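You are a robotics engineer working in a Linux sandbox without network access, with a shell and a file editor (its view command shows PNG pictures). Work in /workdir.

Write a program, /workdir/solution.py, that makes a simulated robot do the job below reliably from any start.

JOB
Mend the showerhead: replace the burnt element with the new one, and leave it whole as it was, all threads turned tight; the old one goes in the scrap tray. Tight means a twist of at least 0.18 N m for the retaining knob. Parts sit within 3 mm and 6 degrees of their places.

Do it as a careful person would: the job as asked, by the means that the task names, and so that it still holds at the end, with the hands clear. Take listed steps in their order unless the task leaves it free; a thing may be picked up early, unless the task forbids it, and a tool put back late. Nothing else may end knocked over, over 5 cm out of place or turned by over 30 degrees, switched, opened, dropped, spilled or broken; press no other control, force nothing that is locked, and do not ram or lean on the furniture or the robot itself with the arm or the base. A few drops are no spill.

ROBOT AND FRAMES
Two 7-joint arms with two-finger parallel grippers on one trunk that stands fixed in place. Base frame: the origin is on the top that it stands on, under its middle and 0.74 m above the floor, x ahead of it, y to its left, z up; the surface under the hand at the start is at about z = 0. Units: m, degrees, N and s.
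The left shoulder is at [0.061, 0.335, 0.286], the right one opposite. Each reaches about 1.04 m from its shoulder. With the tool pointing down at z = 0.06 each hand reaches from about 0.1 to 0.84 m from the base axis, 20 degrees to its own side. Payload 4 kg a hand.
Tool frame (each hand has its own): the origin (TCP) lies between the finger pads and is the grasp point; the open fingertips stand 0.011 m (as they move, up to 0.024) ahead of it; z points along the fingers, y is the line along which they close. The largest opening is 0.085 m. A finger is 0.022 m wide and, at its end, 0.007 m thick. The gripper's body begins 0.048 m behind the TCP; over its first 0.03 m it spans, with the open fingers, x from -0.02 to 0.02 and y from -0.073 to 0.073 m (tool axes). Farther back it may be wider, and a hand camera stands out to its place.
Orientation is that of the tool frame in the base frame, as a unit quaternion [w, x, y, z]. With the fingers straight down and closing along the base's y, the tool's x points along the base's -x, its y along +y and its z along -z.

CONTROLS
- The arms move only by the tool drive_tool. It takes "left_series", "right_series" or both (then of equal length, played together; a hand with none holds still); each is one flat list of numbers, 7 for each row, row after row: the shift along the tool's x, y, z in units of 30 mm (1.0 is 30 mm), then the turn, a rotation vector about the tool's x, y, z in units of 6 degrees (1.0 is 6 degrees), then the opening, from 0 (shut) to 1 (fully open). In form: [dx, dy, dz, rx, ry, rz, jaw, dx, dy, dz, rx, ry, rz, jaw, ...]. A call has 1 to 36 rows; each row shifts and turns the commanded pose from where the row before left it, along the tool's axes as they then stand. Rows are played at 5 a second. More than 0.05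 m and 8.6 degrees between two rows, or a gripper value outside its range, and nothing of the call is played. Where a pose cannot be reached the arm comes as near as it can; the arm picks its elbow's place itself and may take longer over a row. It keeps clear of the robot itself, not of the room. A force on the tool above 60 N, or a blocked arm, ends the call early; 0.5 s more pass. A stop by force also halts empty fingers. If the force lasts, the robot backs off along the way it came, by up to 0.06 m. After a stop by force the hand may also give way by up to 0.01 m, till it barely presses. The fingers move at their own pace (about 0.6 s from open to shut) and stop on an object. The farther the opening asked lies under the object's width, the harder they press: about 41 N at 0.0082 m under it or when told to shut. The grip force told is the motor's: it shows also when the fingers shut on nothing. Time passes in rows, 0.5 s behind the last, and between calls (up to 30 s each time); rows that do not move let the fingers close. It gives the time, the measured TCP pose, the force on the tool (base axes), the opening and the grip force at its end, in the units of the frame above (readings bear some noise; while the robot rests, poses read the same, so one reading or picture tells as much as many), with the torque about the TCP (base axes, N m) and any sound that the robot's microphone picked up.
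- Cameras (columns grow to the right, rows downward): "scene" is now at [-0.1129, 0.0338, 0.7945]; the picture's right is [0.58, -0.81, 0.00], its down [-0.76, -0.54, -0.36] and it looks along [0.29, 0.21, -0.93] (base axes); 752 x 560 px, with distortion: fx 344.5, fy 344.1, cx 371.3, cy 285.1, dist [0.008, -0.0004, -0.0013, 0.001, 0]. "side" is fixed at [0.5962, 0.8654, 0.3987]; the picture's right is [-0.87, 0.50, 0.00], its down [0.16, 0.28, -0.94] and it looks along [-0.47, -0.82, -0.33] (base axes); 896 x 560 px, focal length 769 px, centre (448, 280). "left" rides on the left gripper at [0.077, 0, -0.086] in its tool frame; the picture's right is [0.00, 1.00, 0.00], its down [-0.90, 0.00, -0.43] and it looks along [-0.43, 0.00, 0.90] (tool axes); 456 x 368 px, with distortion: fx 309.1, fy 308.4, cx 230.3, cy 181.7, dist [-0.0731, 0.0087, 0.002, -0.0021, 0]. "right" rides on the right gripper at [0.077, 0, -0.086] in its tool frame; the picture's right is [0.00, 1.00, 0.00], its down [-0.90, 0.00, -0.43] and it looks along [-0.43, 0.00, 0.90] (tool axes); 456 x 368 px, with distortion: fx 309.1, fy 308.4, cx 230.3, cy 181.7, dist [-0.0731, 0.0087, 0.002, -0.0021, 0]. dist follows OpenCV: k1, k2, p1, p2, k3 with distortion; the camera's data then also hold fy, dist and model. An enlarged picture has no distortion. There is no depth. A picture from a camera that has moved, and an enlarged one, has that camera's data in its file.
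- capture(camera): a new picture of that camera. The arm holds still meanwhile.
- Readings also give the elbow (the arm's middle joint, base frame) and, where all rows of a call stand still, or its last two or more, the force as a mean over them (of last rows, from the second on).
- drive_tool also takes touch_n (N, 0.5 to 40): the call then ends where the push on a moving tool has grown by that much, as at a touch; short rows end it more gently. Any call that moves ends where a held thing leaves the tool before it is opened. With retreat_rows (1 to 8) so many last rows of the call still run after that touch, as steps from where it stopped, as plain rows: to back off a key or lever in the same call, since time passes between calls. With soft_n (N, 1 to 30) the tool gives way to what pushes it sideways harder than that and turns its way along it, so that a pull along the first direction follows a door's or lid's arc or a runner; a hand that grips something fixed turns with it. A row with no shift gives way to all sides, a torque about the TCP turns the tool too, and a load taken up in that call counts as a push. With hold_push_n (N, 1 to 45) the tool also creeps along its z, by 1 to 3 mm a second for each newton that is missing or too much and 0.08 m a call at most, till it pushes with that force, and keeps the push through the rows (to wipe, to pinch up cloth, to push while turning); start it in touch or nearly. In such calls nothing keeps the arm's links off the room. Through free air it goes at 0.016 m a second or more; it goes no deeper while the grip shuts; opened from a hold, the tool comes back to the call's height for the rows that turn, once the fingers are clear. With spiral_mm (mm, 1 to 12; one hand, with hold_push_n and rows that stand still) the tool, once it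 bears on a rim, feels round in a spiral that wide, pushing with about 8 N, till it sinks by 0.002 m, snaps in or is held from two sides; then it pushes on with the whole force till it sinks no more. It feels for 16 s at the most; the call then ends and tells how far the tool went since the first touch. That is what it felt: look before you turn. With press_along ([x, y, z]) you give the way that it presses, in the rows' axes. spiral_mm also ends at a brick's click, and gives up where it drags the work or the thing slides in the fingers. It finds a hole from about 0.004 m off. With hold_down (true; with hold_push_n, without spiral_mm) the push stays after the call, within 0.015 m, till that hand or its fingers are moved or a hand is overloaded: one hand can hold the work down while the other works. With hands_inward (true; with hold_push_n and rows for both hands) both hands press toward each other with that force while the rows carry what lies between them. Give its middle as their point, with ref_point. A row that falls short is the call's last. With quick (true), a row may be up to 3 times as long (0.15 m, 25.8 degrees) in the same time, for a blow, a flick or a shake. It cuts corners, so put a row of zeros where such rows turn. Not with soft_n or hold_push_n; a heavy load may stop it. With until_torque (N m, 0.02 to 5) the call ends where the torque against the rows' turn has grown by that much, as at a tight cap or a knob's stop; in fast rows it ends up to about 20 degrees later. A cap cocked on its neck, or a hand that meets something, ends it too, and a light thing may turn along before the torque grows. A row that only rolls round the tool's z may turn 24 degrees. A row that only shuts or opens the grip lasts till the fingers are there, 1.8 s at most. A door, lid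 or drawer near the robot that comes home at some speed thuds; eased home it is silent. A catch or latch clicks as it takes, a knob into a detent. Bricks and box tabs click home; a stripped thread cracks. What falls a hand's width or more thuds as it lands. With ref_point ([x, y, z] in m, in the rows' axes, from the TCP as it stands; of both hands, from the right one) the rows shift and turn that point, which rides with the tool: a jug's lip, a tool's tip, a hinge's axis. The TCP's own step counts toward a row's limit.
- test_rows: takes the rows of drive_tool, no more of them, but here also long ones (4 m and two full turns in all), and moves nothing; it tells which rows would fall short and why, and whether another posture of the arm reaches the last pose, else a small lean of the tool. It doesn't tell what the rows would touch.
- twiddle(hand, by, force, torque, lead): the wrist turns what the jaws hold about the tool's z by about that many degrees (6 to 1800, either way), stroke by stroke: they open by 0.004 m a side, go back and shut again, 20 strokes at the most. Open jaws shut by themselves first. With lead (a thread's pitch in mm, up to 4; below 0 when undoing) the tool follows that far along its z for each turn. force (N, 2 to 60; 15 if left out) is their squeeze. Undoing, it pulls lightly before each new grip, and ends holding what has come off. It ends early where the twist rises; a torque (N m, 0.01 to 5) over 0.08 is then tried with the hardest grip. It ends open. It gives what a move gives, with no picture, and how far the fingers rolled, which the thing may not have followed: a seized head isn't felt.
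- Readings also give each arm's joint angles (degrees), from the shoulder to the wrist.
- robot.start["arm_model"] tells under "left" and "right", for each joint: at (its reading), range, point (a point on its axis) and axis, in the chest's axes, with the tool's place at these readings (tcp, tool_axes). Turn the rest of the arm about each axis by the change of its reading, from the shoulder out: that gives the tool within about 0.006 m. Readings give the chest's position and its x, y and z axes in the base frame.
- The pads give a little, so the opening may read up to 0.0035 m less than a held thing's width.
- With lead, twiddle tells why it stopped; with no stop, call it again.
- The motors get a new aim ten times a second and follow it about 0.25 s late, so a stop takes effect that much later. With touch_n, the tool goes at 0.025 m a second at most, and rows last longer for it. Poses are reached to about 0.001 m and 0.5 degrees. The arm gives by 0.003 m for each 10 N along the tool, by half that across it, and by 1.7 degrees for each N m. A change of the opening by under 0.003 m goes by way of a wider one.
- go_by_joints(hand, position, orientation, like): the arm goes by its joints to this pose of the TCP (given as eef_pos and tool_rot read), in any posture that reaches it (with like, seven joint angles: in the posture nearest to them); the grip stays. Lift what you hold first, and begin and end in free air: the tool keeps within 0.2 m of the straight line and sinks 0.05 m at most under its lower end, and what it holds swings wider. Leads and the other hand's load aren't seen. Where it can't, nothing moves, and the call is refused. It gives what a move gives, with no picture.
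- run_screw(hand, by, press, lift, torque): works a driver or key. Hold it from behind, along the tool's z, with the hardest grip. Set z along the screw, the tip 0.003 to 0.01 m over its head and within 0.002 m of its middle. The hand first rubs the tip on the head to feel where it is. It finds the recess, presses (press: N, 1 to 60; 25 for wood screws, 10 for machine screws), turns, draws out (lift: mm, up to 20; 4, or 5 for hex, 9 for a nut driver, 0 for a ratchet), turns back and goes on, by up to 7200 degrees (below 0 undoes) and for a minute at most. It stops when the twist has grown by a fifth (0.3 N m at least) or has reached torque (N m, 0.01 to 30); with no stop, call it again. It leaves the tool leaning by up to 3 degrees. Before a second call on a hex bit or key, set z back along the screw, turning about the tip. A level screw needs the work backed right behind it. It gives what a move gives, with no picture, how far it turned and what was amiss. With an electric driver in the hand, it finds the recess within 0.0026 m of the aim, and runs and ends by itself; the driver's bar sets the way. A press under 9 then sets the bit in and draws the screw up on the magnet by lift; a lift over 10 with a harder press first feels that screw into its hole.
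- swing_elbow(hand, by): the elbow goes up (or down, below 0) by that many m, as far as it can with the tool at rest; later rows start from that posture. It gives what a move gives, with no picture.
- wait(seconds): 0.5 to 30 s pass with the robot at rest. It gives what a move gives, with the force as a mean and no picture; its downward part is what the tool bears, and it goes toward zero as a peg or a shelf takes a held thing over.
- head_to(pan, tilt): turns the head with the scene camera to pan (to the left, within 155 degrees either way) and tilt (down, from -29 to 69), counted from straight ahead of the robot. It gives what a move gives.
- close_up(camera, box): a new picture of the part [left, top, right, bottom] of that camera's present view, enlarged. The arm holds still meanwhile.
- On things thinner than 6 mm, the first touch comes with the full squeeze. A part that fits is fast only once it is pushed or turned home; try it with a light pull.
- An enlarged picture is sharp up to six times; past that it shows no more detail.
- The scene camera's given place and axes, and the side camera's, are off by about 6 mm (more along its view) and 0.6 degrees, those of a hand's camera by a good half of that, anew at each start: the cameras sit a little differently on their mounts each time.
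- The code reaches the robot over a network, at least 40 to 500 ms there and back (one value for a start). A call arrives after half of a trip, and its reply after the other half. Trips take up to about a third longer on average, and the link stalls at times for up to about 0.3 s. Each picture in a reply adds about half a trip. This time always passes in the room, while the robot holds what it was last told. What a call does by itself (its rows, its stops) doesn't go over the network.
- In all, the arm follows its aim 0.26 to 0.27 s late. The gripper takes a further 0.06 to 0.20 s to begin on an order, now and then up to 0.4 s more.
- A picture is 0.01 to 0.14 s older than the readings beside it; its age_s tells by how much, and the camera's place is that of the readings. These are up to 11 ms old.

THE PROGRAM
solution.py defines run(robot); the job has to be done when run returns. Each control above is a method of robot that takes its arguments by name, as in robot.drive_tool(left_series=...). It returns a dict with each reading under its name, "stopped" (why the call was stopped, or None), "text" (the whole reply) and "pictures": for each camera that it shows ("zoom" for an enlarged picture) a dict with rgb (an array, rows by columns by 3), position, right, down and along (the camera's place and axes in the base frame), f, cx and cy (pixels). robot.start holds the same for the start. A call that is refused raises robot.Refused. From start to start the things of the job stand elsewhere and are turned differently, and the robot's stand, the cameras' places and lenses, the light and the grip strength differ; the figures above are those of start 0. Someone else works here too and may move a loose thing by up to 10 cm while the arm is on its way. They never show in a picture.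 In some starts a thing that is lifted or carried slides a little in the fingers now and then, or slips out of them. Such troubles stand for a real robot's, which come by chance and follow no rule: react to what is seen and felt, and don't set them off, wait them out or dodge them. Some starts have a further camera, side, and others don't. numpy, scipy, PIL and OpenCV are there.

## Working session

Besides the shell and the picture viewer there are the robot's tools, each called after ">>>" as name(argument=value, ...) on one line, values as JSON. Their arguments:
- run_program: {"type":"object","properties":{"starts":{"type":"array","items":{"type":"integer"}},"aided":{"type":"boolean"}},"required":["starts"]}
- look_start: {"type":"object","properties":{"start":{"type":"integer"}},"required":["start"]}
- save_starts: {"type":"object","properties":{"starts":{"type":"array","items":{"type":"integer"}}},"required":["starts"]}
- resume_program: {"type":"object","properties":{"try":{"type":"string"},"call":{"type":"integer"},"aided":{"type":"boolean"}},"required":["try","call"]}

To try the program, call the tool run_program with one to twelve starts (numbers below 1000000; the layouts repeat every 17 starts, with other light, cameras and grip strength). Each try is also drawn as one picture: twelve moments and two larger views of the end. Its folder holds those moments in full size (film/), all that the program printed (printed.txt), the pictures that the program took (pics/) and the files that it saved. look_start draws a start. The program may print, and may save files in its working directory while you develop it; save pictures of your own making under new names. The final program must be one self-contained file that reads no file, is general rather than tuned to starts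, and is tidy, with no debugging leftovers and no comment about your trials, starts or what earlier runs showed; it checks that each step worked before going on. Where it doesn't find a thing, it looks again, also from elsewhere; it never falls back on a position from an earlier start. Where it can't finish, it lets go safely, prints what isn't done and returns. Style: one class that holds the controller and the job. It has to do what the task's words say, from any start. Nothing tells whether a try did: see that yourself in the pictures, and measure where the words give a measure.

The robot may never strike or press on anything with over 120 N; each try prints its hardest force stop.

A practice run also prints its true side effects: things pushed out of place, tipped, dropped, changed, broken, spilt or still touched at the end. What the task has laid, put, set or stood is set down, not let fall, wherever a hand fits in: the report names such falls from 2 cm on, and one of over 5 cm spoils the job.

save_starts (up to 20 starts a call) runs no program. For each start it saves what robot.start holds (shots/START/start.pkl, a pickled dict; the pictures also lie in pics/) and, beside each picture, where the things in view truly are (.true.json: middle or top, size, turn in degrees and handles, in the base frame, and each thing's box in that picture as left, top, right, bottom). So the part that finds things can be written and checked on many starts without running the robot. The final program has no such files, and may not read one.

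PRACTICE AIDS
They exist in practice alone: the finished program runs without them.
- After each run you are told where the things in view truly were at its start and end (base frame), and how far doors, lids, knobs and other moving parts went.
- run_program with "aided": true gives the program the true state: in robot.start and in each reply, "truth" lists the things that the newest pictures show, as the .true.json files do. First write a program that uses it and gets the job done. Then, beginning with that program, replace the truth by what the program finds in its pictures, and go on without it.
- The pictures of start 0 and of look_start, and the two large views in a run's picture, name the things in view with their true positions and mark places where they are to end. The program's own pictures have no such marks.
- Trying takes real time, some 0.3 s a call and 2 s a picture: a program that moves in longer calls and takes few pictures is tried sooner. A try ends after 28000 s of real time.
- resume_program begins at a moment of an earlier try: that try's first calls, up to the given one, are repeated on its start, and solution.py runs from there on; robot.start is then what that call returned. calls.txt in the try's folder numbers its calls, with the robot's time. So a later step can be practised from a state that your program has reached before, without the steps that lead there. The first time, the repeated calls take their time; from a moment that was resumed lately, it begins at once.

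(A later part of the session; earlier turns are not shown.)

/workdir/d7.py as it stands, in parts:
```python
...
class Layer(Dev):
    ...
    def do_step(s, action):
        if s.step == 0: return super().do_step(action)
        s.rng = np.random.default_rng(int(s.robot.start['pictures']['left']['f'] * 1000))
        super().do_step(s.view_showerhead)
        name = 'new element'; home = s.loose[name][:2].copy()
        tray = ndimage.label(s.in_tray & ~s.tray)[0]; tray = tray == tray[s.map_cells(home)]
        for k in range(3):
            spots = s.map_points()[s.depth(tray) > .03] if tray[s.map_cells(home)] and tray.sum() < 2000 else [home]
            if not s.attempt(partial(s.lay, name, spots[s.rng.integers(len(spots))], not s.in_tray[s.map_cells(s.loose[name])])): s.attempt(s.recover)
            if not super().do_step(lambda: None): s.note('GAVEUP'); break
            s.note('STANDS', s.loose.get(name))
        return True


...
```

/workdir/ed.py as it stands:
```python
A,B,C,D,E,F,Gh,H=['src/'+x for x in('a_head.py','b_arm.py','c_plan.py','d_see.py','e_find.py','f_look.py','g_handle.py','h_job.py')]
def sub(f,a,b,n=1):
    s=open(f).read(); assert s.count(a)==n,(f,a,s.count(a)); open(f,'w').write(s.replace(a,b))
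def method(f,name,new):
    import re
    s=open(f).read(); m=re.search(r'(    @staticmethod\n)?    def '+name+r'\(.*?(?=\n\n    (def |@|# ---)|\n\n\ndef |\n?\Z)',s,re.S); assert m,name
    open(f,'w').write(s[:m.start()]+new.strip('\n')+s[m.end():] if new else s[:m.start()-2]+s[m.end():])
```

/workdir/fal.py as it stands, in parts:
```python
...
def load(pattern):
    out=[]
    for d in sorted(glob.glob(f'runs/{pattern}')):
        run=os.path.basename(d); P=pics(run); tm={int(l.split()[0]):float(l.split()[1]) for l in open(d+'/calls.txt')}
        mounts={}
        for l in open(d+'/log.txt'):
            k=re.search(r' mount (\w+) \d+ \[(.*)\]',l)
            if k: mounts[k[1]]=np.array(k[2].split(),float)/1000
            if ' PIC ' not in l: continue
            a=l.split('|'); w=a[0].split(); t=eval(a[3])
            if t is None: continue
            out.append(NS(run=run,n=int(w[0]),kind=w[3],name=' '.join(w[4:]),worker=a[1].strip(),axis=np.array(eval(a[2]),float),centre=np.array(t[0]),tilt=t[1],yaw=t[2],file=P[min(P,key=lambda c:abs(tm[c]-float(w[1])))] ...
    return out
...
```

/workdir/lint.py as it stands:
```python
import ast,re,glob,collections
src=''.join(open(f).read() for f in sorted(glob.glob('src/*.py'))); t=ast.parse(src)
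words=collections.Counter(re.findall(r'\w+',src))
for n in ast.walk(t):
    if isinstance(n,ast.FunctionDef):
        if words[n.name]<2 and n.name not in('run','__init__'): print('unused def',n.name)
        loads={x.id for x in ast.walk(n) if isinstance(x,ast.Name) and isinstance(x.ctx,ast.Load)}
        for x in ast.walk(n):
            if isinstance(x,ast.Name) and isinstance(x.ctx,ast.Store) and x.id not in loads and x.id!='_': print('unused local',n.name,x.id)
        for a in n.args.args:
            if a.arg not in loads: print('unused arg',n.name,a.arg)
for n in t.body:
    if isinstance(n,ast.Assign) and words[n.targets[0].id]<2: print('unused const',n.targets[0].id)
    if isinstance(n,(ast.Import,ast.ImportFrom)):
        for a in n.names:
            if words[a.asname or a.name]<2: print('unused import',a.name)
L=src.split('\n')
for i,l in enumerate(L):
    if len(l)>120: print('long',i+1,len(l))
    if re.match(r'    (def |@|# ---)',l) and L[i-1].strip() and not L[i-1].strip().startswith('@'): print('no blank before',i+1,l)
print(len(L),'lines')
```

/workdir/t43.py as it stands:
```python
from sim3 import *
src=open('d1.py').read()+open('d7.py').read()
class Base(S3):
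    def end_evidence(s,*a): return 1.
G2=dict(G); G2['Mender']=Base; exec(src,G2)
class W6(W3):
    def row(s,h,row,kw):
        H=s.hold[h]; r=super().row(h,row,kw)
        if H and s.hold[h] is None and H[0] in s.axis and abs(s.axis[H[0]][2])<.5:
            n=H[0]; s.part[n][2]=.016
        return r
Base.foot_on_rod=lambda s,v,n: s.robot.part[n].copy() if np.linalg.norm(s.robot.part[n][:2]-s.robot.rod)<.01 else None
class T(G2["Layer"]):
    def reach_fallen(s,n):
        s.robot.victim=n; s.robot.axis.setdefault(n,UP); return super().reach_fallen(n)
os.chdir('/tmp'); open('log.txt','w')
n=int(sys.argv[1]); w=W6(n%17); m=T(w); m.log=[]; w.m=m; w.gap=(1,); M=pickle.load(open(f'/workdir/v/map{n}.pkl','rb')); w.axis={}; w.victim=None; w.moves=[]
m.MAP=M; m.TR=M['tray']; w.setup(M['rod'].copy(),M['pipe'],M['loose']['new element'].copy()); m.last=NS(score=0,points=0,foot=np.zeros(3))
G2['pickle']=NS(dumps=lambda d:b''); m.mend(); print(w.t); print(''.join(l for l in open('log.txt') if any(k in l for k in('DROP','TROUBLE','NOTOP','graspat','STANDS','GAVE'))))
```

```bash
cd /workdir && sed -i 's/not s.in_tray\[s.map_cells(s.loose\[name\])\])/k > 0 and np.linalg.norm(s.loose[name][:2] - home) > .07)/' d7.py && OMP_NUM_THREADS=1 python t43.py 105 2>&1 | tail -16 && cat src/*.py d1.py d7.py > solution.py
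```

```text
END 2 of 11
271.2077287027097
 50   51.8  graspat right new element [216.6 227.5  56.  234.3   0. ] short -0.0 0.032 [0.0, 0.0, 0.0]
 61   71.6  graspat right new element [296.7 221.8  30.  345.   50. ] short 0.0 0.032 [0.0, 0.0, 0.0]
 68   89.6 DROP new element [224.5 226.7  62.  174.3 -40. ] [1.0, -0.1, 0.0]
 94  119.0  graspat right new element [224.5 226.7  30.  354.3  50. ] short 0.0 0.032 [0.0, 0.0, 0.0]
104  135.6 STANDS [0.3 0.  0. ]
109  143.9  graspat right new element [313.4  30.7  32.  210.  -40. ] short 0.0 0.032 [0.0, 0.0, 0.0]
116  160.9 DROP new element [225.9 224.   62.3 339.3  50. ] [0.94, -0.35, -0.0]
141  186.3  graspat right new element [224.4 225.3  30.  338.8  50. ] short 0.0 0.032 [0.0, 0.0, 0.0]
151  202.6 STANDS [0.3 0.  0. ]
156  211.0  graspat right new element [313.4  30.6  32.  210.  -40. ] short 0.0 0.032 [0.0, 0.0, 0.0]
163  228.4 DROP new element [226.5 226.5  62.2 354.3  50. ] [0.99, -0.1, -0.0]
188  254.5  graspat right new element [224.7 227.3  30.  353.8  50. ] short 0.0 0.032 [0.0, 0.0, 0.0]
198  271.1 STANDS [0.3 0.  0. ]
```

>>> run_program(starts=[212,213,214,215,216,217,218,219,220,221,222,223], aided=true)

```text
start 212: the program ran to its end; ended at 336 s after 214 calls; force stops 0; side effects: none; picture: runs/033_start212/film.png
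truly, at the start (base frame, m): shower body middle [0.226, 0.009, 0.064], turned 147.0 degrees; spray rose middle [0.196, 0.029, 0.091], turned 147.0 degrees; new element middle [0.158, 0.154, 0.022], turned 157.0 degrees; retaining knob middle [0.196, 0.029, 0.125], turned 147.0 degrees; shower scrap top [0.255, -0.2, 0.004], turned -97.0 degrees; small orange t-shirt middle [0.429, 0.33, 0.023]; red lead middle [0.463, 0.464, 0.002]; red plug middle [0.348, 0.445, 0.006], turned 55.0 degrees; spares tray middle [0.267, 0.231, 0.011], turned -88.0 degrees; leaflet middle [0.643, -0.044, 0.133], turned -95.0 degrees; black plug middle [0.398, 0.503, 0.006], turned -75.0 degrees; red plug middle [0.348, 0.483, 0.006], turned -84.0 degrees; black lead middle [0.512, 0.522, 0.002]; black plug middle [0.398, 0.541, 0.006], turned -70.0 degrees; small yellow t-shirt middle [0.424, -0.353, 0.021]; scrap tray middle [0.255, -0.2, 0.011], turned -97.0 degrees
truly, at the end (base frame, m): shower body middle [0.226, 0.009, 0.064], turned 147.0 degrees; spray rose middle [0.196, 0.029, 0.091], turned 147.0 degrees; new element middle [0.299, 0.07, 0.022], turned 156.0 degrees; retaining knob middle [0.196, 0.029, 0.125], turned 147.0 degrees; shower scrap top [0.255, -0.2, 0.004], turned -97.0 degrees; spares tray middle [0.267, 0.231, 0.011], turned -88.0 degrees; yellow plug middle [0.348, 0.561, 0.006], turned 69.0 degrees; small orange t-shirt middle [0.429, 0.33, 0.023]; yellow plug middle [0.348, 0.599, 0.006], turned -80.0 degrees; red plug middle [0.348, 0.483, 0.006], turned -84.0 degrees; scrap tray middle [0.255, -0.2, 0.011], turned -97.0 degrees; red plug middle [0.348, 0.445, 0.006], turned 55.0 degrees; yellow lead middle [0.462, 0.58, 0.002]; red lead middle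 [0.463, 0.464, 0.002]; black lead middle [0.512, 0.522, 0.002]; leaflet middle [0.643, -0.044, 0.133], turned -95.0 degrees
END 2 of 11

start 213: the program ran to its end; ended at 376 s after 209 calls; force stops 0; side effects: none; picture: runs/033_start213/film.png
truly, at the start (base frame, m): shower body middle [0.098, 0.127, 0.064], turned 179.0 degrees; spray rose middle [0.062, 0.128, 0.091], turned 179.0 degrees; new element middle [0.26, 0.016, 0.022], turned -167.0 degrees; retaining knob middle [0.062, 0.128, 0.125], turned 179.0 degrees; shower scrap top [0.177, -0.184, 0.004], turned -77.0 degrees; black lead middle [0.462, 0.572, 0.002]; yellow lead middle [0.412, 0.63, 0.002]; red lead middle [0.413, 0.514, 0.002]; leaflet middle [0.593, -0.008, 0.133], turned -91.0 degrees; black plug middle [0.348, 0.591, 0.006], turned -70.0 degrees; black plug middle [0.348, 0.553, 0.006], turned -75.0 degrees; yellow plug middle [0.298, 0.611, 0.006], turned 69.0 degrees; red plug middle [0.298, 0.533, 0.006], turned -84.0 degrees; yellow plug middle [0.298, 0.649, 0.006], turned -80.0 degrees; red plug middle [0.298, 0.495, 0.006], turned 55.0 degrees; small orange t-shirt middle [0.379, 0.38, 0.023]
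truly, at the end (base frame, m): shower body middle [0.098, 0.127, 0.064], turned 179.0 degrees; spray rose middle [0.062, 0.128, 0.091], turned 179.0 degrees; new element middle [0.351, 0.227, 0.022], turned 111.0 degrees; retaining knob middle [0.062, 0.128, 0.125], turned 179.0 degrees; shower scrap top [0.177, -0.184, 0.004], turned -77.0 degrees; small orange t-shirt middle [0.379, 0.38, 0.023]; spares tray middle [0.193, 0.299, 0.011], turned -94.0 degrees; black plug middle [0.348, 0.553, 0.006], turned -75.0 degrees; black plug middle [0.348, 0.591, 0.006], turned -70.0 degrees; red plug middle [0.298, 0.495, 0.006], turned 55.0 degrees; red plug middle [0.298, 0.533, 0.006], turned -84.0 degrees; yellow plug middle [0.298, 0.649, 0.006], turned -80.0 degrees; red lead middle [0.413, 0.514, 0.002]; yellow lead middle [0.412, 0.63, 0.002]; black lead middle [0.462, 0.572, 0.002]; leaflet middle [0.593, -0.008, 0.133], turned -91.0 degrees
END 2 of 11

start 214: the program ran to its end; ended at 401 s after 260 calls; force stops 0; side effects: none; picture: runs/033_start214/film.png
truly, at the start (base frame, m): shower body middle [0.22, -0.053, 0.064], turned -158.0 degrees; spray rose middle [0.187, -0.067, 0.091], turned -158.0 degrees; new element middle [0.208, 0.161, 0.026], turned -27.0 degrees; retaining knob middle [0.187, -0.067, 0.125], turned -158.0 degrees; shower scrap top [0.25, -0.256, 0.004], turned -89.0 degrees; leaflet middle [0.596, -0.058, 0.133], turned -92.0 degrees; small yellow t-shirt middle [0.424, -0.403, 0.021]; small orange t-shirt middle [0.429, 0.28, 0.023]; scrap tray middle [0.25, -0.256, 0.011], turned -89.0 degrees; green plug middle [0.348, -0.535, 0.006], turned -77.0 degrees; green lead middle [0.462, -0.554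, 0.002]; green plug middle [0.348, -0.573, 0.006], turned -79.0 degrees; maize cup middle [0.93, 0.13, 0.168], turned 0.0 degrees; blue plug middle [0.398, -0.593, 0.006], turned -75.0 degrees; bean cup middle [0.93, -0.02, 0.168], turned 0.0 degrees; blue lead middle [0.512, -0.612, 0.002]
truly, at the end (base frame, m): shower body middle [0.22, -0.053, 0.064], turned -158.0 degrees; spray rose middle [0.187, -0.067, 0.091], turned -158.0 degrees; new element middle [0.328, -0.146, 0.022], turned 150.0 degrees; retaining knob middle [0.187, -0.067, 0.125], turned -158.0 degrees; shower scrap top [0.25, -0.256, 0.004], turned -89.0 degrees; scrap tray middle [0.25, -0.256, 0.011], turned -89.0 degrees; leaflet middle [0.596, -0.058, 0.133], turned -92.0 degrees; yellow plug middle [0.348, 0.549, 0.006], turned -80.0 degrees; small yellow t-shirt middle [0.424, -0.403, 0.021]; yellow plug middle [0.348, 0.511, 0.006], turned 69.0 degrees; black plug middle [0.398, 0.491, 0.006], turned -70.0 degrees; black plug middle [0.398, 0.453, 0.006], turned -75.0 degrees; red plug middle [0.348, 0.433, 0.006], turned -84.0 degrees; yellow lead middle [0.462, 0.53, 0.002]; red plug middle [0.348, 0.395, 0.006], turned 55.0 degrees; red lead middle [0.463, 0.414, 0.002]
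END 2 of 11

start 215: the program ran to its end; ended at 499 s after 258 calls; force stops 0; side effects: none; picture: runs/033_start215/film.png
truly, at the start (base frame, m): shower body middle [0.226, -0.109, 0.064], turned -162.0 degrees; spray rose middle [0.192, -0.121, 0.091], turned -162.0 degrees; new element middle [0.159, 0.086, 0.026], turned -135.0 degrees; retaining knob middle [0.192, -0.121, 0.125], turned -162.0 degrees; shower scrap top [0.207, -0.305, 0.004], turned -97.0 degrees; leaflet middle [0.539, -0.156, 0.133], turned -87.0 degrees; small yellow t-shirt middle [0.374, -0.453, 0.021]; green lead middle [0.412, -0.604, 0.002]; green plug middle [0.298, -0.585, 0.006], turned -77.0 degrees; blue plug middle [0.348, -0.643, 0.006], turned -75.0 degrees; green plug middle [0.298, -0.623, 0.006], turned -79.0 degrees; blue lead middle [0.462, -0.662, 0.002]; blue plug middle [0.348, -0.681, 0.006], turned 86.0 degrees; white plug middle [0.298, -0.7, 0.006], turned 89.0 degrees; scrap tray middle [0.207, -0.305, 0.011], turned -97.0 degrees; small orange t-shirt middle [0.379, 0.23, 0.023]
truly, at the end (base frame, m): shower body middle [0.226, -0.109, 0.064], turned -162.0 degrees; spray rose middle [0.192, -0.121, 0.091], turned -162.0 degrees; new element middle [0.288, -0.002, 0.022], turned -155.0 degrees; retaining knob middle [0.192, -0.121, 0.125], turned -162.0 degrees; shower scrap top [0.207, -0.305, 0.004], turned -97.0 degrees; spares tray middle [0.187, 0.116, 0.011], turned -83.0 degrees; small orange t-shirt middle [0.379, 0.23, 0.023]; leaflet middle [0.539, -0.156, 0.133], turned -87.0 degrees; yellow plug middle [0.298, 0.499, 0.006], turned -80.0 degrees; yellow plug middle [0.298, 0.461, 0.006], turned 69.0 degrees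; black plug middle [0.348, 0.441, 0.006], turned -70.0 degrees; yellow lead middle [0.412, 0.48, 0.002]; black plug middle [0.348, 0.403, 0.006], turned -75.0 degrees; red plug middle [0.298, 0.383, 0.006], turned -84.0 degrees; black lead middle [0.462, 0.422, 0.002]; scrap tray middle [0.207, -0.305, 0.011], turned -97.0 degrees
END 2 of 11

start 216: the program ran to its end; ended at 367 s after 211 calls; force stops 0; side effects: none; picture: runs/033_start216/film.png
truly, at the start (base frame, m): shower body middle [0.212, -0.084, 0.064], turned -176.0 degrees; spray rose middle [0.176, -0.087, 0.091], turned -176.0 degrees; new element middle [0.222, 0.055, 0.022], turned 6.0 degrees; retaining knob middle [0.176, -0.087, 0.125], turned -176.0 degrees; shower scrap top [0.249, -0.264, 0.004], turned -93.0 degrees; small yellow t-shirt middle [0.424, -0.403, 0.021]; green lead middle [0.462, -0.554, 0.002]; green plug middle [0.348, -0.535, 0.006], turned -77.0 degrees; blue plug middle [0.398, -0.593, 0.006], turned -75.0 degrees; green plug middle [0.348, -0.573, 0.006], turned -79.0 degrees; blue plug middle [0.398, -0.631, 0.006], turned 86.0 degrees; blue lead middle [0.512, -0.612, 0.002]; white plug middle [0.348, -0.65, 0.006], turned 89.0 degrees; leaflet middle [0.649, -0.048, 0.133], turned -94.0 degrees; scrap tray middle [0.249, -0.264, 0.011], turned -93.0 degrees
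truly, at the end (base frame, m): shower body middle [0.212, -0.084, 0.064], turned -176.0 degrees; spray rose middle [0.176, -0.087, 0.091], turned -176.0 degrees; new element middle [0.472, -0.171, 0.022], turned 104.0 degrees; retaining knob middle [0.176, -0.087, 0.125], turned -176.0 degrees; shower scrap top [0.249, -0.264, 0.004], turned -93.0 degrees; leaflet middle [0.649, -0.048, 0.133], turned -94.0 degrees; small yellow t-shirt middle [0.424, -0.403, 0.021]; scrap tray middle [0.249, -0.264, 0.011], turned -93.0 degrees; green plug middle [0.348, -0.573, 0.006], turned -79.0 degrees; green plug middle [0.348, -0.535, 0.006], turned -77.0 degrees; blue plug middle [0.398, -0.593, 0.006], turned -75.0 degrees; white plug middle [0.348, -0.65, 0.006], turned 89.0 degrees; blue plug middle [0.398, -0.631, 0.006], turned 86.0 degrees; green lead middle [0.462, -0.554, 0.002]; blue lead middle [0.512, -0.612, 0.002]; liner board middle [0.613, -0.46, -0.148], turned -90.0 degrees
END 2 of 11

start 217: the program ran to its end; ended at 173 s after 116 calls; force stops 0; side effects: none; picture: runs/033_start217/film.png
truly, at the start (base frame, m): shower body middle [0.219, 0.152, 0.064], turned 168.0 degrees; spray rose middle [0.183, 0.16, 0.091], turned 168.0 degrees; new element middle [0.171, 0.287, 0.026], turned -170.0 degrees; retaining knob middle [0.183, 0.16, 0.125], turned 168.0 degrees; shower scrap top [0.204, -0.115, 0.004], turned -86.0 degrees; small orange t-shirt middle [0.379, 0.43, 0.023]; red lead middle [0.413, 0.564, 0.002]; red plug middle [0.298, 0.545, 0.006], turned 55.0 degrees; black plug middle [0.348, 0.603, 0.006], turned -75.0 degrees; black lead middle [0.462, 0.622, 0.002]; red plug middle [0.298, 0.583, 0.006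], turned -84.0 degrees; black plug middle [0.348, 0.641, 0.006], turned -70.0 degrees; leaflet middle [0.603, 0.036, 0.133], turned -88.0 degrees; yellow lead middle [0.412, 0.68, 0.002]; yellow plug middle [0.298, 0.661, 0.006], turned 69.0 degrees; yellow plug middle [0.298, 0.699, 0.006], turned -80.0 degrees
truly, at the end (base frame, m): shower body middle [0.219, 0.152, 0.064], turned 168.0 degrees; spray rose middle [0.183, 0.16, 0.091], turned 168.0 degrees; new element middle [0.277, -0.005, 0.022], turned -130.0 degrees; retaining knob middle [0.183, 0.16, 0.125], turned 168.0 degrees; shower scrap top [0.204, -0.115, 0.004], turned -86.0 degrees; scrap tray middle [0.204, -0.115, 0.011], turned -86.0 degrees; small yellow t-shirt middle [0.374, -0.253, 0.021]; black plug middle [0.348, 0.603, 0.006], turned -75.0 degrees; red plug middle [0.298, 0.545, 0.006], turned 55.0 degrees; red plug middle [0.298, 0.583, 0.006], turned -84.0 degrees; black plug middle [0.348, 0.641, 0.006], turned -70.0 degrees; red lead middle [0.413, 0.564, 0.002]; small orange t-shirt middle [0.379, 0.43, 0.023]; leaflet middle [0.603, 0.036, 0.133], turned -88.0 degrees; yellow plug middle [0.298, 0.661, 0.006], turned 69.0 degrees; black lead middle [0.462, 0.622, 0.002]
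END 2 of 11

start 218: the program ran to its end; ended at 383 s after 228 calls; force stops 0; side effects: none; picture: runs/033_start218/film.png
truly, at the start (base frame, m): shower body middle [0.219, 0.027, 0.064], turned 145.0 degrees; spray rose middle [0.19, 0.048, 0.091], turned 145.0 degrees; new element middle [0.036, 0.171, 0.022], turned -125.0 degrees; retaining knob middle [0.19, 0.048, 0.125], turned 145.0 degrees; shower scrap top [0.192, -0.237, 0.004], turned -92.0 degrees; small orange t-shirt middle [0.379, 0.33, 0.023]; red lead middle [0.413, 0.464, 0.002]; black lead middle [0.462, 0.522, 0.002]; leaflet middle [0.585, 0.012, 0.133], turned -95.0 degrees; black plug middle [0.348, 0.503, 0.006], turned -75.0 degrees; red plug middle [0.298, 0.445, 0.006], turned 55.0 degrees; yellow lead middle [0.412, 0.58, 0.002]; black plug middle [0.348, 0.541, 0.006], turned -70.0 degrees; red plug middle [0.298, 0.483, 0.006], turned -84.0 degrees; small yellow t-shirt middle [0.374, -0.353, 0.021]; yellow plug middle [0.298, 0.561, 0.006], turned 69.0 degrees
truly, at the end (base frame, m): shower body middle [0.219, 0.027, 0.064], turned 145.0 degrees; spray rose middle [0.19, 0.048, 0.091], turned 145.0 degrees; new element middle [0.294, -0.141, 0.022], turned -169.0 degrees; retaining knob middle [0.19, 0.048, 0.125], turned 145.0 degrees; shower scrap top [0.192, -0.237, 0.004], turned -92.0 degrees; scrap tray middle [0.192, -0.237, 0.011], turned -92.0 degrees; small yellow t-shirt middle [0.374, -0.353, 0.021]; black plug middle [0.348, 0.541, 0.006], turned -70.0 degrees; yellow plug middle [0.298, 0.561, 0.006], turned 69.0 degrees; black plug middle [0.348, 0.503, 0.006], turned -75.0 degrees; red plug middle [0.298, 0.483, 0.006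], turned -84.0 degrees; yellow lead middle [0.412, 0.58, 0.002]; leaflet middle [0.585, 0.012, 0.133], turned -95.0 degrees; red plug middle [0.298, 0.445, 0.006], turned 55.0 degrees; red lead middle [0.413, 0.464, 0.002]; black lead middle [0.462, 0.522, 0.002]
END 2 of 11

start 219: the program ran to its end; ended at 383 s after 236 calls; force stops 0; side effects: none; picture: runs/033_start219/film.png
truly, at the start (base frame, m): shower body middle [0.174, 0.104, 0.064], turned -163.0 degrees; spray rose middle [0.14, 0.093, 0.091], turned -163.0 degrees; new element middle [0.139, 0.234, 0.022], turned 94.0 degrees; retaining knob middle [0.14, 0.093, 0.125], turned -163.0 degrees; shower scrap top [0.246, -0.134, 0.004], turned -86.0 degrees; red lead middle [0.463, 0.564, 0.002]; black lead middle [0.512, 0.622, 0.002]; small orange t-shirt middle [0.429, 0.43, 0.023]; black plug middle [0.398, 0.603, 0.006], turned -75.0 degrees; black plug middle [0.398, 0.641, 0.006], turned -70.0 degrees; yellow lead middle [0.462, 0.68, 0.002]; red plug middle [0.348, 0.545, 0.006], turned 55.0 degrees; red plug middle [0.348, 0.583, 0.006], turned -84.0 degrees; yellow plug middle [0.348, 0.661, 0.006], turned 69.0 degrees; leaflet middle [0.614, 0.096, 0.133], turned -90.0 degrees; yellow plug middle [0.348, 0.699, 0.006], turned -80.0 degrees
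truly, at the end (base frame, m): shower body middle [0.174, 0.104, 0.064], turned -163.0 degrees; spray rose middle [0.14, 0.093, 0.091], turned -163.0 degrees; new element middle [0.061, 0.254, 0.016], turned -108.0 degrees; retaining knob middle [0.14, 0.093, 0.125], turned -163.0 degrees; shower scrap top [0.246, -0.134, 0.004], turned -86.0 degrees; spares tray middle [0.262, 0.317, 0.011], turned -76.0 degrees; white plug middle [0.348, -0.5, 0.006], turned 89.0 degrees; blue plug middle [0.398, -0.481, 0.006], turned 86.0 degrees; blue plug middle [0.398, -0.443, 0.006], turned -75.0 degrees; green plug middle [0.348, -0.423, 0.006], turned -79.0 degrees; green plug middle [0.348, -0.385, 0.006], turned -77.0 degrees; green lead middle [0.462, -0.404, 0.002]; blue lead middle [0.512, -0.462, 0.002]; small yellow t-shirt middle [0.424, -0.253, 0.021]; scrap tray middle [0.246, -0.134, 0.011], turned -86.0 degrees
226 Trouble: the fingers missed the new element.
231 Trouble: neither hand can get at the fallen new element.
235 Trouble: neither hand can get at the fallen new element.
END 2 of 11

start 220: the program ran to its end; ended at 580 s after 310 calls; force stops 0; side effects: none; picture: runs/033_start220/film.png
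truly, at the start (base frame, m): shower body middle [0.203, 0.185, 0.064], turned 172.0 degrees; spray rose middle [0.168, 0.19, 0.091], turned 172.0 degrees; new element middle [0.293, 0.352, 0.026], turned -31.0 degrees; retaining knob middle [0.168, 0.19, 0.125], turned 172.0 degrees; shower scrap top [0.234, -0.086, 0.004], turned -78.0 degrees; leaflet middle [0.632, 0.001, 0.133], turned -93.0 degrees; black plug middle [0.398, 0.653, 0.006], turned -75.0 degrees; red lead middle [0.463, 0.614, 0.002]; red plug middle [0.348, 0.595, 0.006], turned 55.0 degrees; red plug middle [0.348, 0.633, 0.006], turned -84.0 degrees; black plug middle [0.398, 0.691, 0.006], turned -70.0 degrees; small orange t-shirt middle [0.429, 0.48, 0.023]; black lead middle [0.512, 0.672, 0.002]; yellow plug middle [0.348, 0.711, 0.006], turned 69.0 degrees; yellow lead middle [0.462, 0.73, 0.002]; yellow plug middle [0.348, 0.749, 0.006], turned -80.0 degrees
truly, at the end (base frame, m): shower body middle [0.205, 0.186, 0.064], turned 172.0 degrees; spray rose middle [0.169, 0.191, 0.091], turned 172.0 degrees; new element middle [0.178, 0.054, 0.022], turned 169.0 degrees; retaining knob middle [0.169, 0.191, 0.125], turned 172.0 degrees; shower scrap top [0.234, -0.086, 0.004], turned -78.0 degrees; scrap tray middle [0.234, -0.086, 0.011], turned -78.0 degrees; red plug middle [0.348, 0.595, 0.006], turned 55.0 degrees; small orange t-shirt middle [0.429, 0.48, 0.023]; red plug middle [0.348, 0.633, 0.006], turned -84.0 degrees; black plug middle [0.398, 0.653, 0.006], turned -75.0 degrees; black plug middle [0.398, 0.691, 0.006], turned -70.0 degrees; red lead middle [0.463, 0.614, 0.002]; yellow plug middle [0.348, 0.711, 0.006], turned 69.0 degrees; spares tray middle [0.251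, 0.367, 0.011], turned -87.0 degrees; yellow plug middle [0.348, 0.749, 0.006], turned -80.0 degrees; black lead middle [0.512, 0.672, 0.002]
END 2 of 11

start 221: the program ran to its end; ended at 527 s after 312 calls; force stops 0; side effects: none; picture: runs/033_start221/film.png
truly, at the start (base frame, m): shower body middle [0.152, 0.166, 0.064], turned 133.0 degrees; spray rose middle [0.127, 0.192, 0.091], turned 133.0 degrees; new element middle [0.263, 0.438, 0.026], turned -4.0 degrees; retaining knob middle [0.127, 0.192, 0.125], turned 133.0 degrees; shower scrap top [0.237, -0.074, 0.004], turned -88.0 degrees; small orange t-shirt middle [0.429, 0.48, 0.023]; red plug middle [0.348, 0.595, 0.006], turned 55.0 degrees; black plug middle [0.398, 0.653, 0.006], turned -75.0 degrees; red plug middle [0.348, 0.633, 0.006], turned -84.0 degrees; red lead middle [0.463, 0.614, 0.002]; black plug middle [0.398, 0.691, 0.006], turned -70.0 degrees; yellow plug middle [0.348, 0.711, 0.006], turned 69.0 degrees; black lead middle [0.512, 0.672, 0.002]; yellow lead middle [0.462, 0.73, 0.002]; yellow plug middle [0.348, 0.749, 0.006], turned -80.0 degrees; spares tray middle [0.245, 0.416, 0.011], turned -103.0 degrees
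truly, at the end (base frame, m): shower body middle [0.152, 0.166, 0.064], turned 133.0 degrees; spray rose middle [0.127, 0.192, 0.091], turned 133.0 degrees; new element middle [0.27, 0.174, 0.022], turned 107.0 degrees; retaining knob middle [0.127, 0.192, 0.125], turned 133.0 degrees; shower scrap top [0.237, -0.074, 0.004], turned -88.0 degrees; spares tray middle [0.244, 0.417, 0.011], turned -103.0 degrees; scrap tray middle [0.237, -0.074, 0.011], turned -88.0 degrees; red plug middle [0.348, 0.595, 0.006], turned 55.0 degrees; small orange t-shirt middle [0.429, 0.48, 0.023]; red plug middle [0.348, 0.633, 0.006], turned -84.0 degrees; black plug middle [0.398, 0.653, 0.006], turned -75.0 degrees; leaflet middle [0.598, 0.156, 0.133], turned -89.0 degrees; black plug middle [0.398, 0.691, 0.006], turned -70.0 degrees; red lead middle [0.463, 0.614, 0.002]; yellow plug middle [0.348, 0.711, 0.006], turned 69.0 degrees; yellow plug middle [0.348, 0.749, 0.006], turned -80.0 degrees
END 2 of 11

start 222: the program ran to its end; ended at 895 s after 574 calls; force stops 0; side effects: none; picture: runs/033_start222/film.png
truly, at the start (base frame, m): shower body middle [0.279, -0.052, 0.064], turned -150.0 degrees; spray rose middle [0.248, -0.07, 0.091], turned -150.0 degrees; new element middle [0.162, 0.221, 0.026], turned -37.0 degrees; retaining knob middle [0.248, -0.07, 0.125], turned -150.0 degrees; shower scrap top [0.188, -0.278, 0.004], turned -89.0 degrees; leaflet middle [0.58, -0.007, 0.133], turned -90.0 degrees; small yellow t-shirt middle [0.374, -0.403, 0.021]; small orange t-shirt middle [0.379, 0.28, 0.023]; scrap tray middle [0.188, -0.278, 0.011], turned -89.0 degrees; spares tray middle [0.2, 0.17, 0.011], turned -90.0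 degrees; green plug middle [0.298, -0.535, 0.006], turned -77.0 degrees; green lead middle [0.412, -0.554, 0.002]; red lead middle [0.413, 0.414, 0.002]
truly, at the end (base frame, m): shower body middle [0.279, -0.052, 0.064], turned -150.0 degrees; spray rose middle [0.248, -0.07, 0.091], turned -150.0 degrees; new element middle [0.172, 0.222, 0.029], turned 169.0 degrees; retaining knob middle [0.248, -0.07, 0.125], turned -150.0 degrees; shower scrap top [0.188, -0.278, 0.004], turned -89.0 degrees; spares tray middle [0.2, 0.172, 0.011], turned -91.0 degrees; small orange t-shirt middle [0.379, 0.28, 0.023]; red plug middle [0.298, 0.395, 0.006], turned 55.0 degrees; red plug middle [0.298, 0.433, 0.006], turned -84.0 degrees; blue plug middle [0.348, -0.593, 0.006], turned -75.0 degrees; green plug middle [0.298, -0.573, 0.006], turned -79.0 degrees; green plug middle [0.298, -0.535, 0.006], turned -77.0 degrees; blue plug middle [0.348, -0.631, 0.006], turned 86.0 degrees; green lead middle [0.412, -0.554, 0.002]; white plug middle [0.298, -0.65, 0.006], turned 89.0 degrees; red lead middle [0.413, 0.414, 0.002]
326 Trouble: the new element is not where it was.
451 Trouble: the new element is not where it was.
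574 Trouble: the new element is not where it was.
END 2 of 11

start 223: the program ran to its end; ended at 350 s after 224 calls; force stops 0; side effects: none; picture: runs/033_start223/film.png
truly, at the start (base frame, m): shower body middle [0.255, -0.097, 0.064], turned -146.0 degrees; spray rose middle [0.226, -0.117, 0.091], turned -146.0 degrees; new element middle [0.204, 0.25, 0.022], turned 43.0 degrees; retaining knob middle [0.226, -0.117, 0.125], turned -146.0 degrees; shower scrap top [0.211, -0.294, 0.004], turned -102.0 degrees; green lead middle [0.412, -0.604, 0.002]; small yellow t-shirt middle [0.374, -0.453, 0.021]; blue lead middle [0.462, -0.662, 0.002]; leaflet middle [0.563, -0.154, 0.133], turned -89.0 degrees; blue plug middle [0.348, -0.643, 0.006], turned -75.0 degrees; green plug middle [0.298, -0.585, 0.006], turned -77.0 degrees; blue plug middle [0.348, -0.681, 0.006], turned 86.0 degrees; green plug middle [0.298, -0.623, 0.006], turned -79.0 degrees; white plug middle [0.298, -0.7, 0.006], turned 89.0 degrees; small orange t-shirt middle [0.379, 0.23, 0.023]
truly, at the end (base frame, m): shower body middle [0.255, -0.097, 0.064], turned -146.0 degrees; spray rose middle [0.226, -0.117, 0.091], turned -146.0 degrees; new element middle [0.329, -0.252, 0.022], turned 43.0 degrees; retaining knob middle [0.226, -0.117, 0.125], turned -146.0 degrees; shower scrap top [0.211, -0.294, 0.004], turned -102.0 degrees; scrap tray middle [0.211, -0.294, 0.011], turned -102.0 degrees; small yellow t-shirt middle [0.374, -0.453, 0.021]; leaflet middle [0.563, -0.154, 0.133], turned -89.0 degrees; yellow plug middle [0.298, 0.499, 0.006], turned -80.0 degrees; yellow plug middle [0.298, 0.461, 0.006], turned 69.0 degrees; black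 plug middle [0.348, 0.441, 0.006], turned -70.0 degrees; yellow lead middle [0.412, 0.48, 0.002]; black plug middle [0.348, 0.403, 0.006], turned -75.0 degrees; red plug middle [0.298, 0.383, 0.006], turned -84.0 degrees; black lead middle [0.462, 0.422, 0.002]; green plug middle [0.298, -0.585, 0.006], turned -77.0 degrees
END 2 of 11
```

```bash
cd /workdir; grep -cE "STANDS" runs/033_*/log.txt | tr '\n' ' '; grep -c NOTOPPLE runs/033_*/log.txt | sed 's/.*://' | tr '\n' ' '; echo; grep -E "graspat" runs/033_*/log.txt | grep -E " 0\.04[0-9]* \[" | sed 's/runs\/033_start//; s/\/log.txt//' | cut -c1-150; for s in 219 222; do echo == $s; grep -E "DROP|matches|ends|graspat|TROUBLE|GAVEUP|NOTOPPLE|PIC near" runs/033_start$s/log.txt | sed 's/new element//; s/\.0\b//g' | cut -c1-170 | tail -n +1 | awk -v s=$s '(s==219 && $1>195) || (s==222 && $1>150 && $1<330)' | head -36; done
```

```text
runs/033_start212/log.txt:3 runs/033_start213/log.txt:3 runs/033_start214/log.txt:3 runs/033_start215/log.txt:3 runs/033_start216/log.txt:3 runs/033_start217/log.txt:3 runs/033_start218/log.txt:3 runs/033_start219/log.txt:2 runs/033_start220/log.txt:3 runs/033_start221/log.txt:3 runs/033_start222/log.txt:2 runs/033_start223/log.txt:3 0 0 0 0 0 3 0 0 0 0 1 0 
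214:101  137.3  graspat right new element [235.4 171.2  45.  274.4   0. ] short -0.0 0.0441 [0.6, 0.5, 0.4]
214:165  236.1  graspat right new element [262.3 213.5  45.  227.4   0. ] short -0.0 0.0442 [0.3, -0.7, -0.1]
214:232  348.4  graspat right new element [218.6 215.4  45.  306.8   0. ] short -0.0 0.0441 [-0.5, 0.5, 0.8]
215: 99  167.4  graspat right new element [168.9 147.3  45.  262.1   0. ] short -0.0 0.0438 [-0.1, -0.1, 0.6]
215:165  305.8  graspat right new element [160.6 110.   45.  238.4   0. ] short -0.0 0.0441 [0.8, 0.3, -0.2]
215:231  442.3  graspat right new element [182.4 109.4  45.  230.5   0. ] short -0.0 0.0441 [-0.3, -0.2, 0.2]
220:122  189.7  graspat left new element [263.7 386.3  45.  204.3 -15. ] short -0.0 0.0441 [0.0, 0.2, 0.0]
220:208  368.2  graspat left new element [240.3 389.6  45.  206.7 -15. ] short -0.0 0.0441 [-0.4, 0.1, 0.5]
220:279  511.2  graspat left new element [237.8 336.   45.  221.2 -15. ] short -0.0 0.0441 [0.6, 0.0, -0.1]
221:139  204.1  graspat left new element [238.5 405.5  45.  190.4 -15. ] short -0.0 0.044 [-0.6, 0.3, 0.3]
221:210  331.9  graspat left new element [230.6 403.3  45.  236.7 -15. ] short -0.0 0.044 [-0.1, 1.3, 1.0]
221:282  469.6  graspat left new element [240.5 430.9  45.  216.5 -15. ] short -0.0 0.0439 [-0.1, -0.8, 0.5]
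223:196  296.1  graspat right new element [213.1 243.9  45.  218.3   0. ] short -0.0 0.0441 [-1.2, -1.3, 1.1]
== 219
200  339.3 DROP  [147.7 225.6  60.9 162.7 -40. ] [0.95, -0.3, 0]
215  353.4  matches  [(0.88, [149, 227], [-0.94, 0.34, 0])]
216  353.4 PIC near  | left | [0.955, -0.298, 0] | ([0.148, 0.226, 0.016], 90, -107)
216  353.4  ends  [([-0.95, 0.3, 0], -0.6, 0.73), ([0.95, -0.3, 0], 17.6, 0.81)] [-0.1  0.1] 90
219  356.3  matches  [(0.88, [149, 227], [-0.94, 0.34, 0])]
220  356.3 PIC near  | left | [0.955, -0.297, 0] | ([0.148, 0.226, 0.016], 90, -107)
220  356.3  ends  [([-0.95, 0.3, 0], -0.9, 0.74), ([0.95, -0.3, 0], 16.6, 0.8)] [0.4 0.3] 90
226  368.1 TROUBLE the fingers missed the 
230  374.4  matches  [(0.89, [61, 252], [-0.94, 0.34, 0]), (0.88, [61, 253], [-0.94, 0.34, 0])]
231  374.4 PIC near  | left | [0.953, -0.302, 0] | ([0.061, 0.254, 0.016], 90, -108)
231  374.4  ends  [([-0.95, 0.3, 0], 1.3, 0.83), ([0.95, -0.3, 0], 19.4, 0.87)] [ 0.8 -0.9] 90
231  374.4 TROUBLE neither hand can get at the fallen 
234  379.1  matches  [(0.8, [62, 252], [-0.94, 0.34, 0])]
235  379.1 PIC near  | left | [0.953, -0.304, 0] | ([0.061, 0.254, 0.016], 90, -108)
235  379.1  ends  [([-0.95, 0.3, 0], -2.7, 0.73), ([0.95, -0.3, 0], 17.5, 0.83)] [-0.   0.2] 90
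235  379.1 TROUBLE neither hand can get at the fallen 
236  382.8 GAVEUP
== 222
151  248.5 NOTOPPLE
163  268.2  graspat right  [ 305.4 -218.7   30.   210.   -40. ] short 0 0.0316 [-0.3, -0.1, 0.3]
170  285 DROP  [159.7 218.   64.2 269.8  50. ] [-0, -1, -0]
185  298.9  matches  [(0.67, [167, 224], [0, 1, 0]), (0.56, [167, 216], [0, 1, 0])]
186  298.9 PIC near  | right | [0, 0, 0] | ([0.172, 0.222, 0.029], 119, 169)
186  298.9  ends  [([0.05, 1, 0], -12.9, 0.28), ([-0, -1, 0], 4.6, 0.27)] None 119
187  298.9 PIC near  | right | [0, 0, 0] | ([0.172, 0.222, 0.029], 119, 169)
187  298.9  ends  [([-0.05, 1, 0], -12.3, 0.27), ([0.04, -1, 0], 4.5, 0.3)] None 119
190  307.6  matches  [(0.78, [174, 226], [0.34, 0.94, 0])]
191  307.6 PIC near  | right | [0, 0, 0] | ([0.172, 0.222, 0.029], 119, 169)
191  307.6  ends  [([0.27, 0.96, 0], 13.6, 0.3), ([-0.28, -0.96, 0], 10.3, 0.31)] None 119
197  321.1  matches  [(0.83, [168, 228], [0, 1, 0]), (0.58, [37, 28], [-0.64, 0.77, 0])]
198  321.1 PIC near  | left | [0, 0, 0] | ([0.172, 0.222, 0.029], 119, 169)
198  321.1  ends  [([-0.08, 1, 0], -5.9, 0.24), ([0.03, -1, 0], 11.1, 0.26)] None 119
199  321.1 PIC near  | left | [0, 0, 0] | ([0.172, 0.222, 0.029], 119, 169)
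199  321.1  ends  [([-0.63, 0.78, 0], -5.1, 0.02), ([0.64, -0.77, 0], -8.7, 0.02)] None 119
200  321.1  matches  []
203  324.7  matches  []
206  327  matches  []
209  330.1  matches  []
215  338  matches  []
218  341.2  matches  []
221  344.4  matches  [(0.55, [37, 11], [-0.17, 0.98, 0])]
224  348.6  matches  []
225  348.6  matches  []
231  361.4  matches  []
234  365.5  matches  [(0.65, [170, 230], [0, 1, 0])]
240  379  matches  [(0.82, [168, 222], [0, 1, 0])]
241  379 PIC near  | right | [0, 0, 0] | ([0.172, 0.222, 0.029], 119, 169)
241  379  ends  [([-0.02, 1, 0], -3.6, 0.29), ([-0.02, -1, 0], -15.4, 0.31)] None 119
244  387.6  matches  [(0.71, [177, 233], [0.34, 0.94, 0]), (0.59, [224, 597], [0, 0, 1]), (0.55, [266, 579], [1, 0, 0])]
245  387.6 PIC near  | right | [0, 0, 0] | ([0.172, 0.222, 0.029], 119, 169)
245  387.6  ends  [([0.34, 0.94, 0], 20.1, 0.46), ([-0.36, -0.93, 0], 4.8, 0.34)] None 119
246  387.6 PIC near  | right | [0, 0, 0] | ([0.172, 0.222, 0.029], 119, 169)
246  387.6  ends  [([0, 0, 1], -6.1, 0.3), ([0, 0, -1], -9.5, 0.27)] None 119
247  387.6 PIC near  | right | [0, 0, 0] | ([0.172, 0.222, 0.029], 119, 169)
```

```bash
cd /workdir && cat src/*.py > solution.py && python lint.py; export OMP_NUM_THREADS=1; sed -n '/^if __name__/,$p' sim.py; sed -n '/^if __name__/,$p' sim2.py; (timeout 560 python sim.py $(seq 81 100) > s1.txt 2>&1 &  timeout 560 python sim.py $(seq 101 121) > s2.txt 2>&1; wait); cut -c1-170 s1.txt s2.txt | tail -50
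```

```text
2138 lines
if __name__=='__main__':
    from sheet import sheet
    ns=[int(a) for a in sys.argv[1:]] or list(range(17))
    sheet([one(n) for n in ns],'v/a.png',4,480,labels=ns)
if __name__=='__main__':
    for s in sys.argv[2:]: trial(int(s),sys.argv[1])
97 The showerhead is mended.
    left 558 s 309 calls 5 cpu (0.0312, 'left', 284) 35jjj call4 167jjjj 18 19 21 47jjj 24 24 21 22 151jjj
98 The showerhead is mended.
    right 568 s 322 calls 8 cpu (0.0236, 'right', 330) 34jjj calr4 160jjj 18 19 21 45jjj 47 23 21 22 151jjj
99 The showerhead is mended.
    right 556 s 310 calls 5 cpu (0.0267, 'right', 81) 35jjj calr4 163jjj 18 18 21 49jjj 25 24 20 22 154jjj
100 The showerhead is mended.
    right 577 s 319 calls 7 cpu (0.0327, 'right', 315) 34jjj calr4 161jjj 19 21 23 45jjj 43 23 26 22 151jjj
101 The showerhead is mended.
    right 570 s 322 calls 10 cpu (0.0138, 'right', 178) 34jjj calr4 162jjj 19 19 20 47jjj 43 22 21 22 152jjj
102 The showerhead is mended.
    right 677 s 408 calls 10 cpu (0.0072, 'right', 47) 34jjj calr4 205jjj 18 19 21 50jjj call4 68jj 23 22 22 186jjj
103 The showerhead is mended.
    right 555 s 309 calls 6 cpu (0.0331, 'right', 279) 34jjj calr4 162jjj 18 19 21 47jjj 26 23 22 21 153jjj
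104 The showerhead is mended.
    right 556 s 310 calls 6 cpu (0.0314, 'right', 279) 35jjj calr4 163jjj 18 18 21 47jjj 26 24 21 21 155jjj
105 The showerhead is mended.
    right 549 s 307 calls 6 cpu (0.0317, 'right', 276) 35jjj calr4 161jjj 19 19 21 46jjj 24 23 22 22 150jjj
106 The showerhead is mended.
    left 581 s 314 calls 6 cpu (0.0163, 'left', 552) 35jjj call4 179jjjj 18 18 21 51jjj 25 23 20 21 163jjj
107 The showerhead is mended.
    right 615 s 358 calls 6 cpu (0.0035, 'right', 184) 34jjj calr4 169jjj 18 19 22 49jjj call4 69jj 23 22 22 159jjj
108 The showerhead is mended.
    left 583 s 324 calls 8 cpu (0.0142, 'left', 320) 33jjj call4 170jjjj 18 18 20 48jjj 47 22 21 22 155jjj
109 The showerhead is mended.
    right 555 s 309 calls 6 cpu (0.0376, 'right', 279) 34jjj calr4 163jjj 18 18 21 47jjj 25 24 21 21 155jjj
110 The showerhead is mended.
    right 581 s 315 calls 6 cpu (0.0268, 'right', 76) 35jjj calr4 163jjj 22j 18 20 56jjjj 32j 22 21 31jj 153jjj
111 The showerhead is mended.
    right 557 s 307 calls 5 cpu (0.0186, 'right', 365) 35jjj calr4 162jjj 19 20 22 47jjj 24 24 22 22 152jjj
112 The showerhead is mended.
    right 554 s 309 calls 5 cpu (0.0307, 'right', 381) 34jjj calr4 162jjj 18 18 21 49jjj 25 24 21 22 153jjj
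113 The showerhead is mended.
    right 558 s 310 calls 6 cpu (0.0272, 'right', 70) 34jjj calr4 165jjj 18 19 20 48jjj 25 22 21 22 156jjj
114 The showerhead is mended.
    left 557 s 309 calls 5 cpu (0.0306, 'left', 282) 35jjj call4 167jjjj 18 19 21 46jjj 24 24 21 22 151jjj
115 The showerhead is mended.
    right 568 s 322 calls 7 cpu (0.0231, 'right', 177) 34jjj calr4 161jjj 18 19 21 45jjj 43 23 21 22 153jjj
116 The showerhead is mended.
    right 554 s 310 calls 5 cpu (0.0298, 'right', 279) 35jjj calr4 163jjj 18 18 21 48jjj 25 24 20 22 153jjj
117 The showerhead is mended.
    right 569 s 319 calls 6 cpu (0.0293, 'right', 310) 34jjj calr4 161jjj 18 19 22 45jjj 43 24 22 22 150jjj
118 The showerhead is mended.
    right 571 s 326 calls 6 cpu (0.0046, 'right', 176) 34jjj calr4 161jjj 18 19 21 48jjj 44 23 21 21 153jjj
119 The showerhead is mended.
    right 667 s 398 calls 9 cpu (-0.0003, 'right', 216) 34jjj calr4 201jjj 18 19 21 50jjj call4 68jj 23 22 22 181jjj
120 The showerhead is mended.
    right 553 s 309 calls 6 cpu (0.0325, 'right', 313) 34jjj calr4 163jjj 18 18 21 47jjj 26 23 21 21 154jjj
121 The showerhead is mended.
    right 556 s 310 calls 6 cpu (0.0298, 'right', 278) 35jjj calr4 163jjj 18 18 21 47jjj 26 23 21 22 155jjj
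```

```bash
cd /workdir && export OMP_NUM_THREADS=1; grep -c "is mended" s1.txt s2.txt; grep -E "Trouble|Not done|Error" s1.txt s2.txt | head; (timeout 500 python sim2.py part $(seq 1 30) > s1.txt 2>&1 &  timeout 500 python sim3.py $(seq 1 24) > s2.txt 2>&1; wait); grep -c OK s1.txt s2.txt; grep -v " OK " s1.txt s2.txt | cut -c1-220 | head -12; cat src/*.py d1.py > solution.py; cat summ.py
```

```text
s1.txt:20
s2.txt:21
s1.txt:30
s2.txt:24
import sys,re
for d in sys.argv[1:]:
    L=open(d+'/log.txt').read().split('\n')
    ys=[float(re.search(r'\[(.*?)\]',l).group(1).split()[1]) for l in L if l.split()[2:3]==['held']]
    tw=[l.split('twist')[1].split('[')[1] for l in L if l.split()[2:3]==['twist']]
    odd=[' '.join(l.split()[:1]+l.split()[2:4]) for l in L if re.search('NOHELD|NOSEE|NOTONROD|TROUBLE|NOTBARE|NOREACH|STOP|LOST|REFUSED',l)]
    hi=[l.split()[0]+':'+l.split(']')[2].split()[0] for l in L if l.split()[2:3]==['lower'] and abs(float(l.split(']')[2].split()[0]))>3]
    print(d[9:],f'y {min(ys):.1f}..{max(ys):.1f}',tw,odd,hi,'threads',sum('onthread' in l for l in L),[l.split('heard: ')[1][:-2] for l in L if 'HEARD' in l])
```

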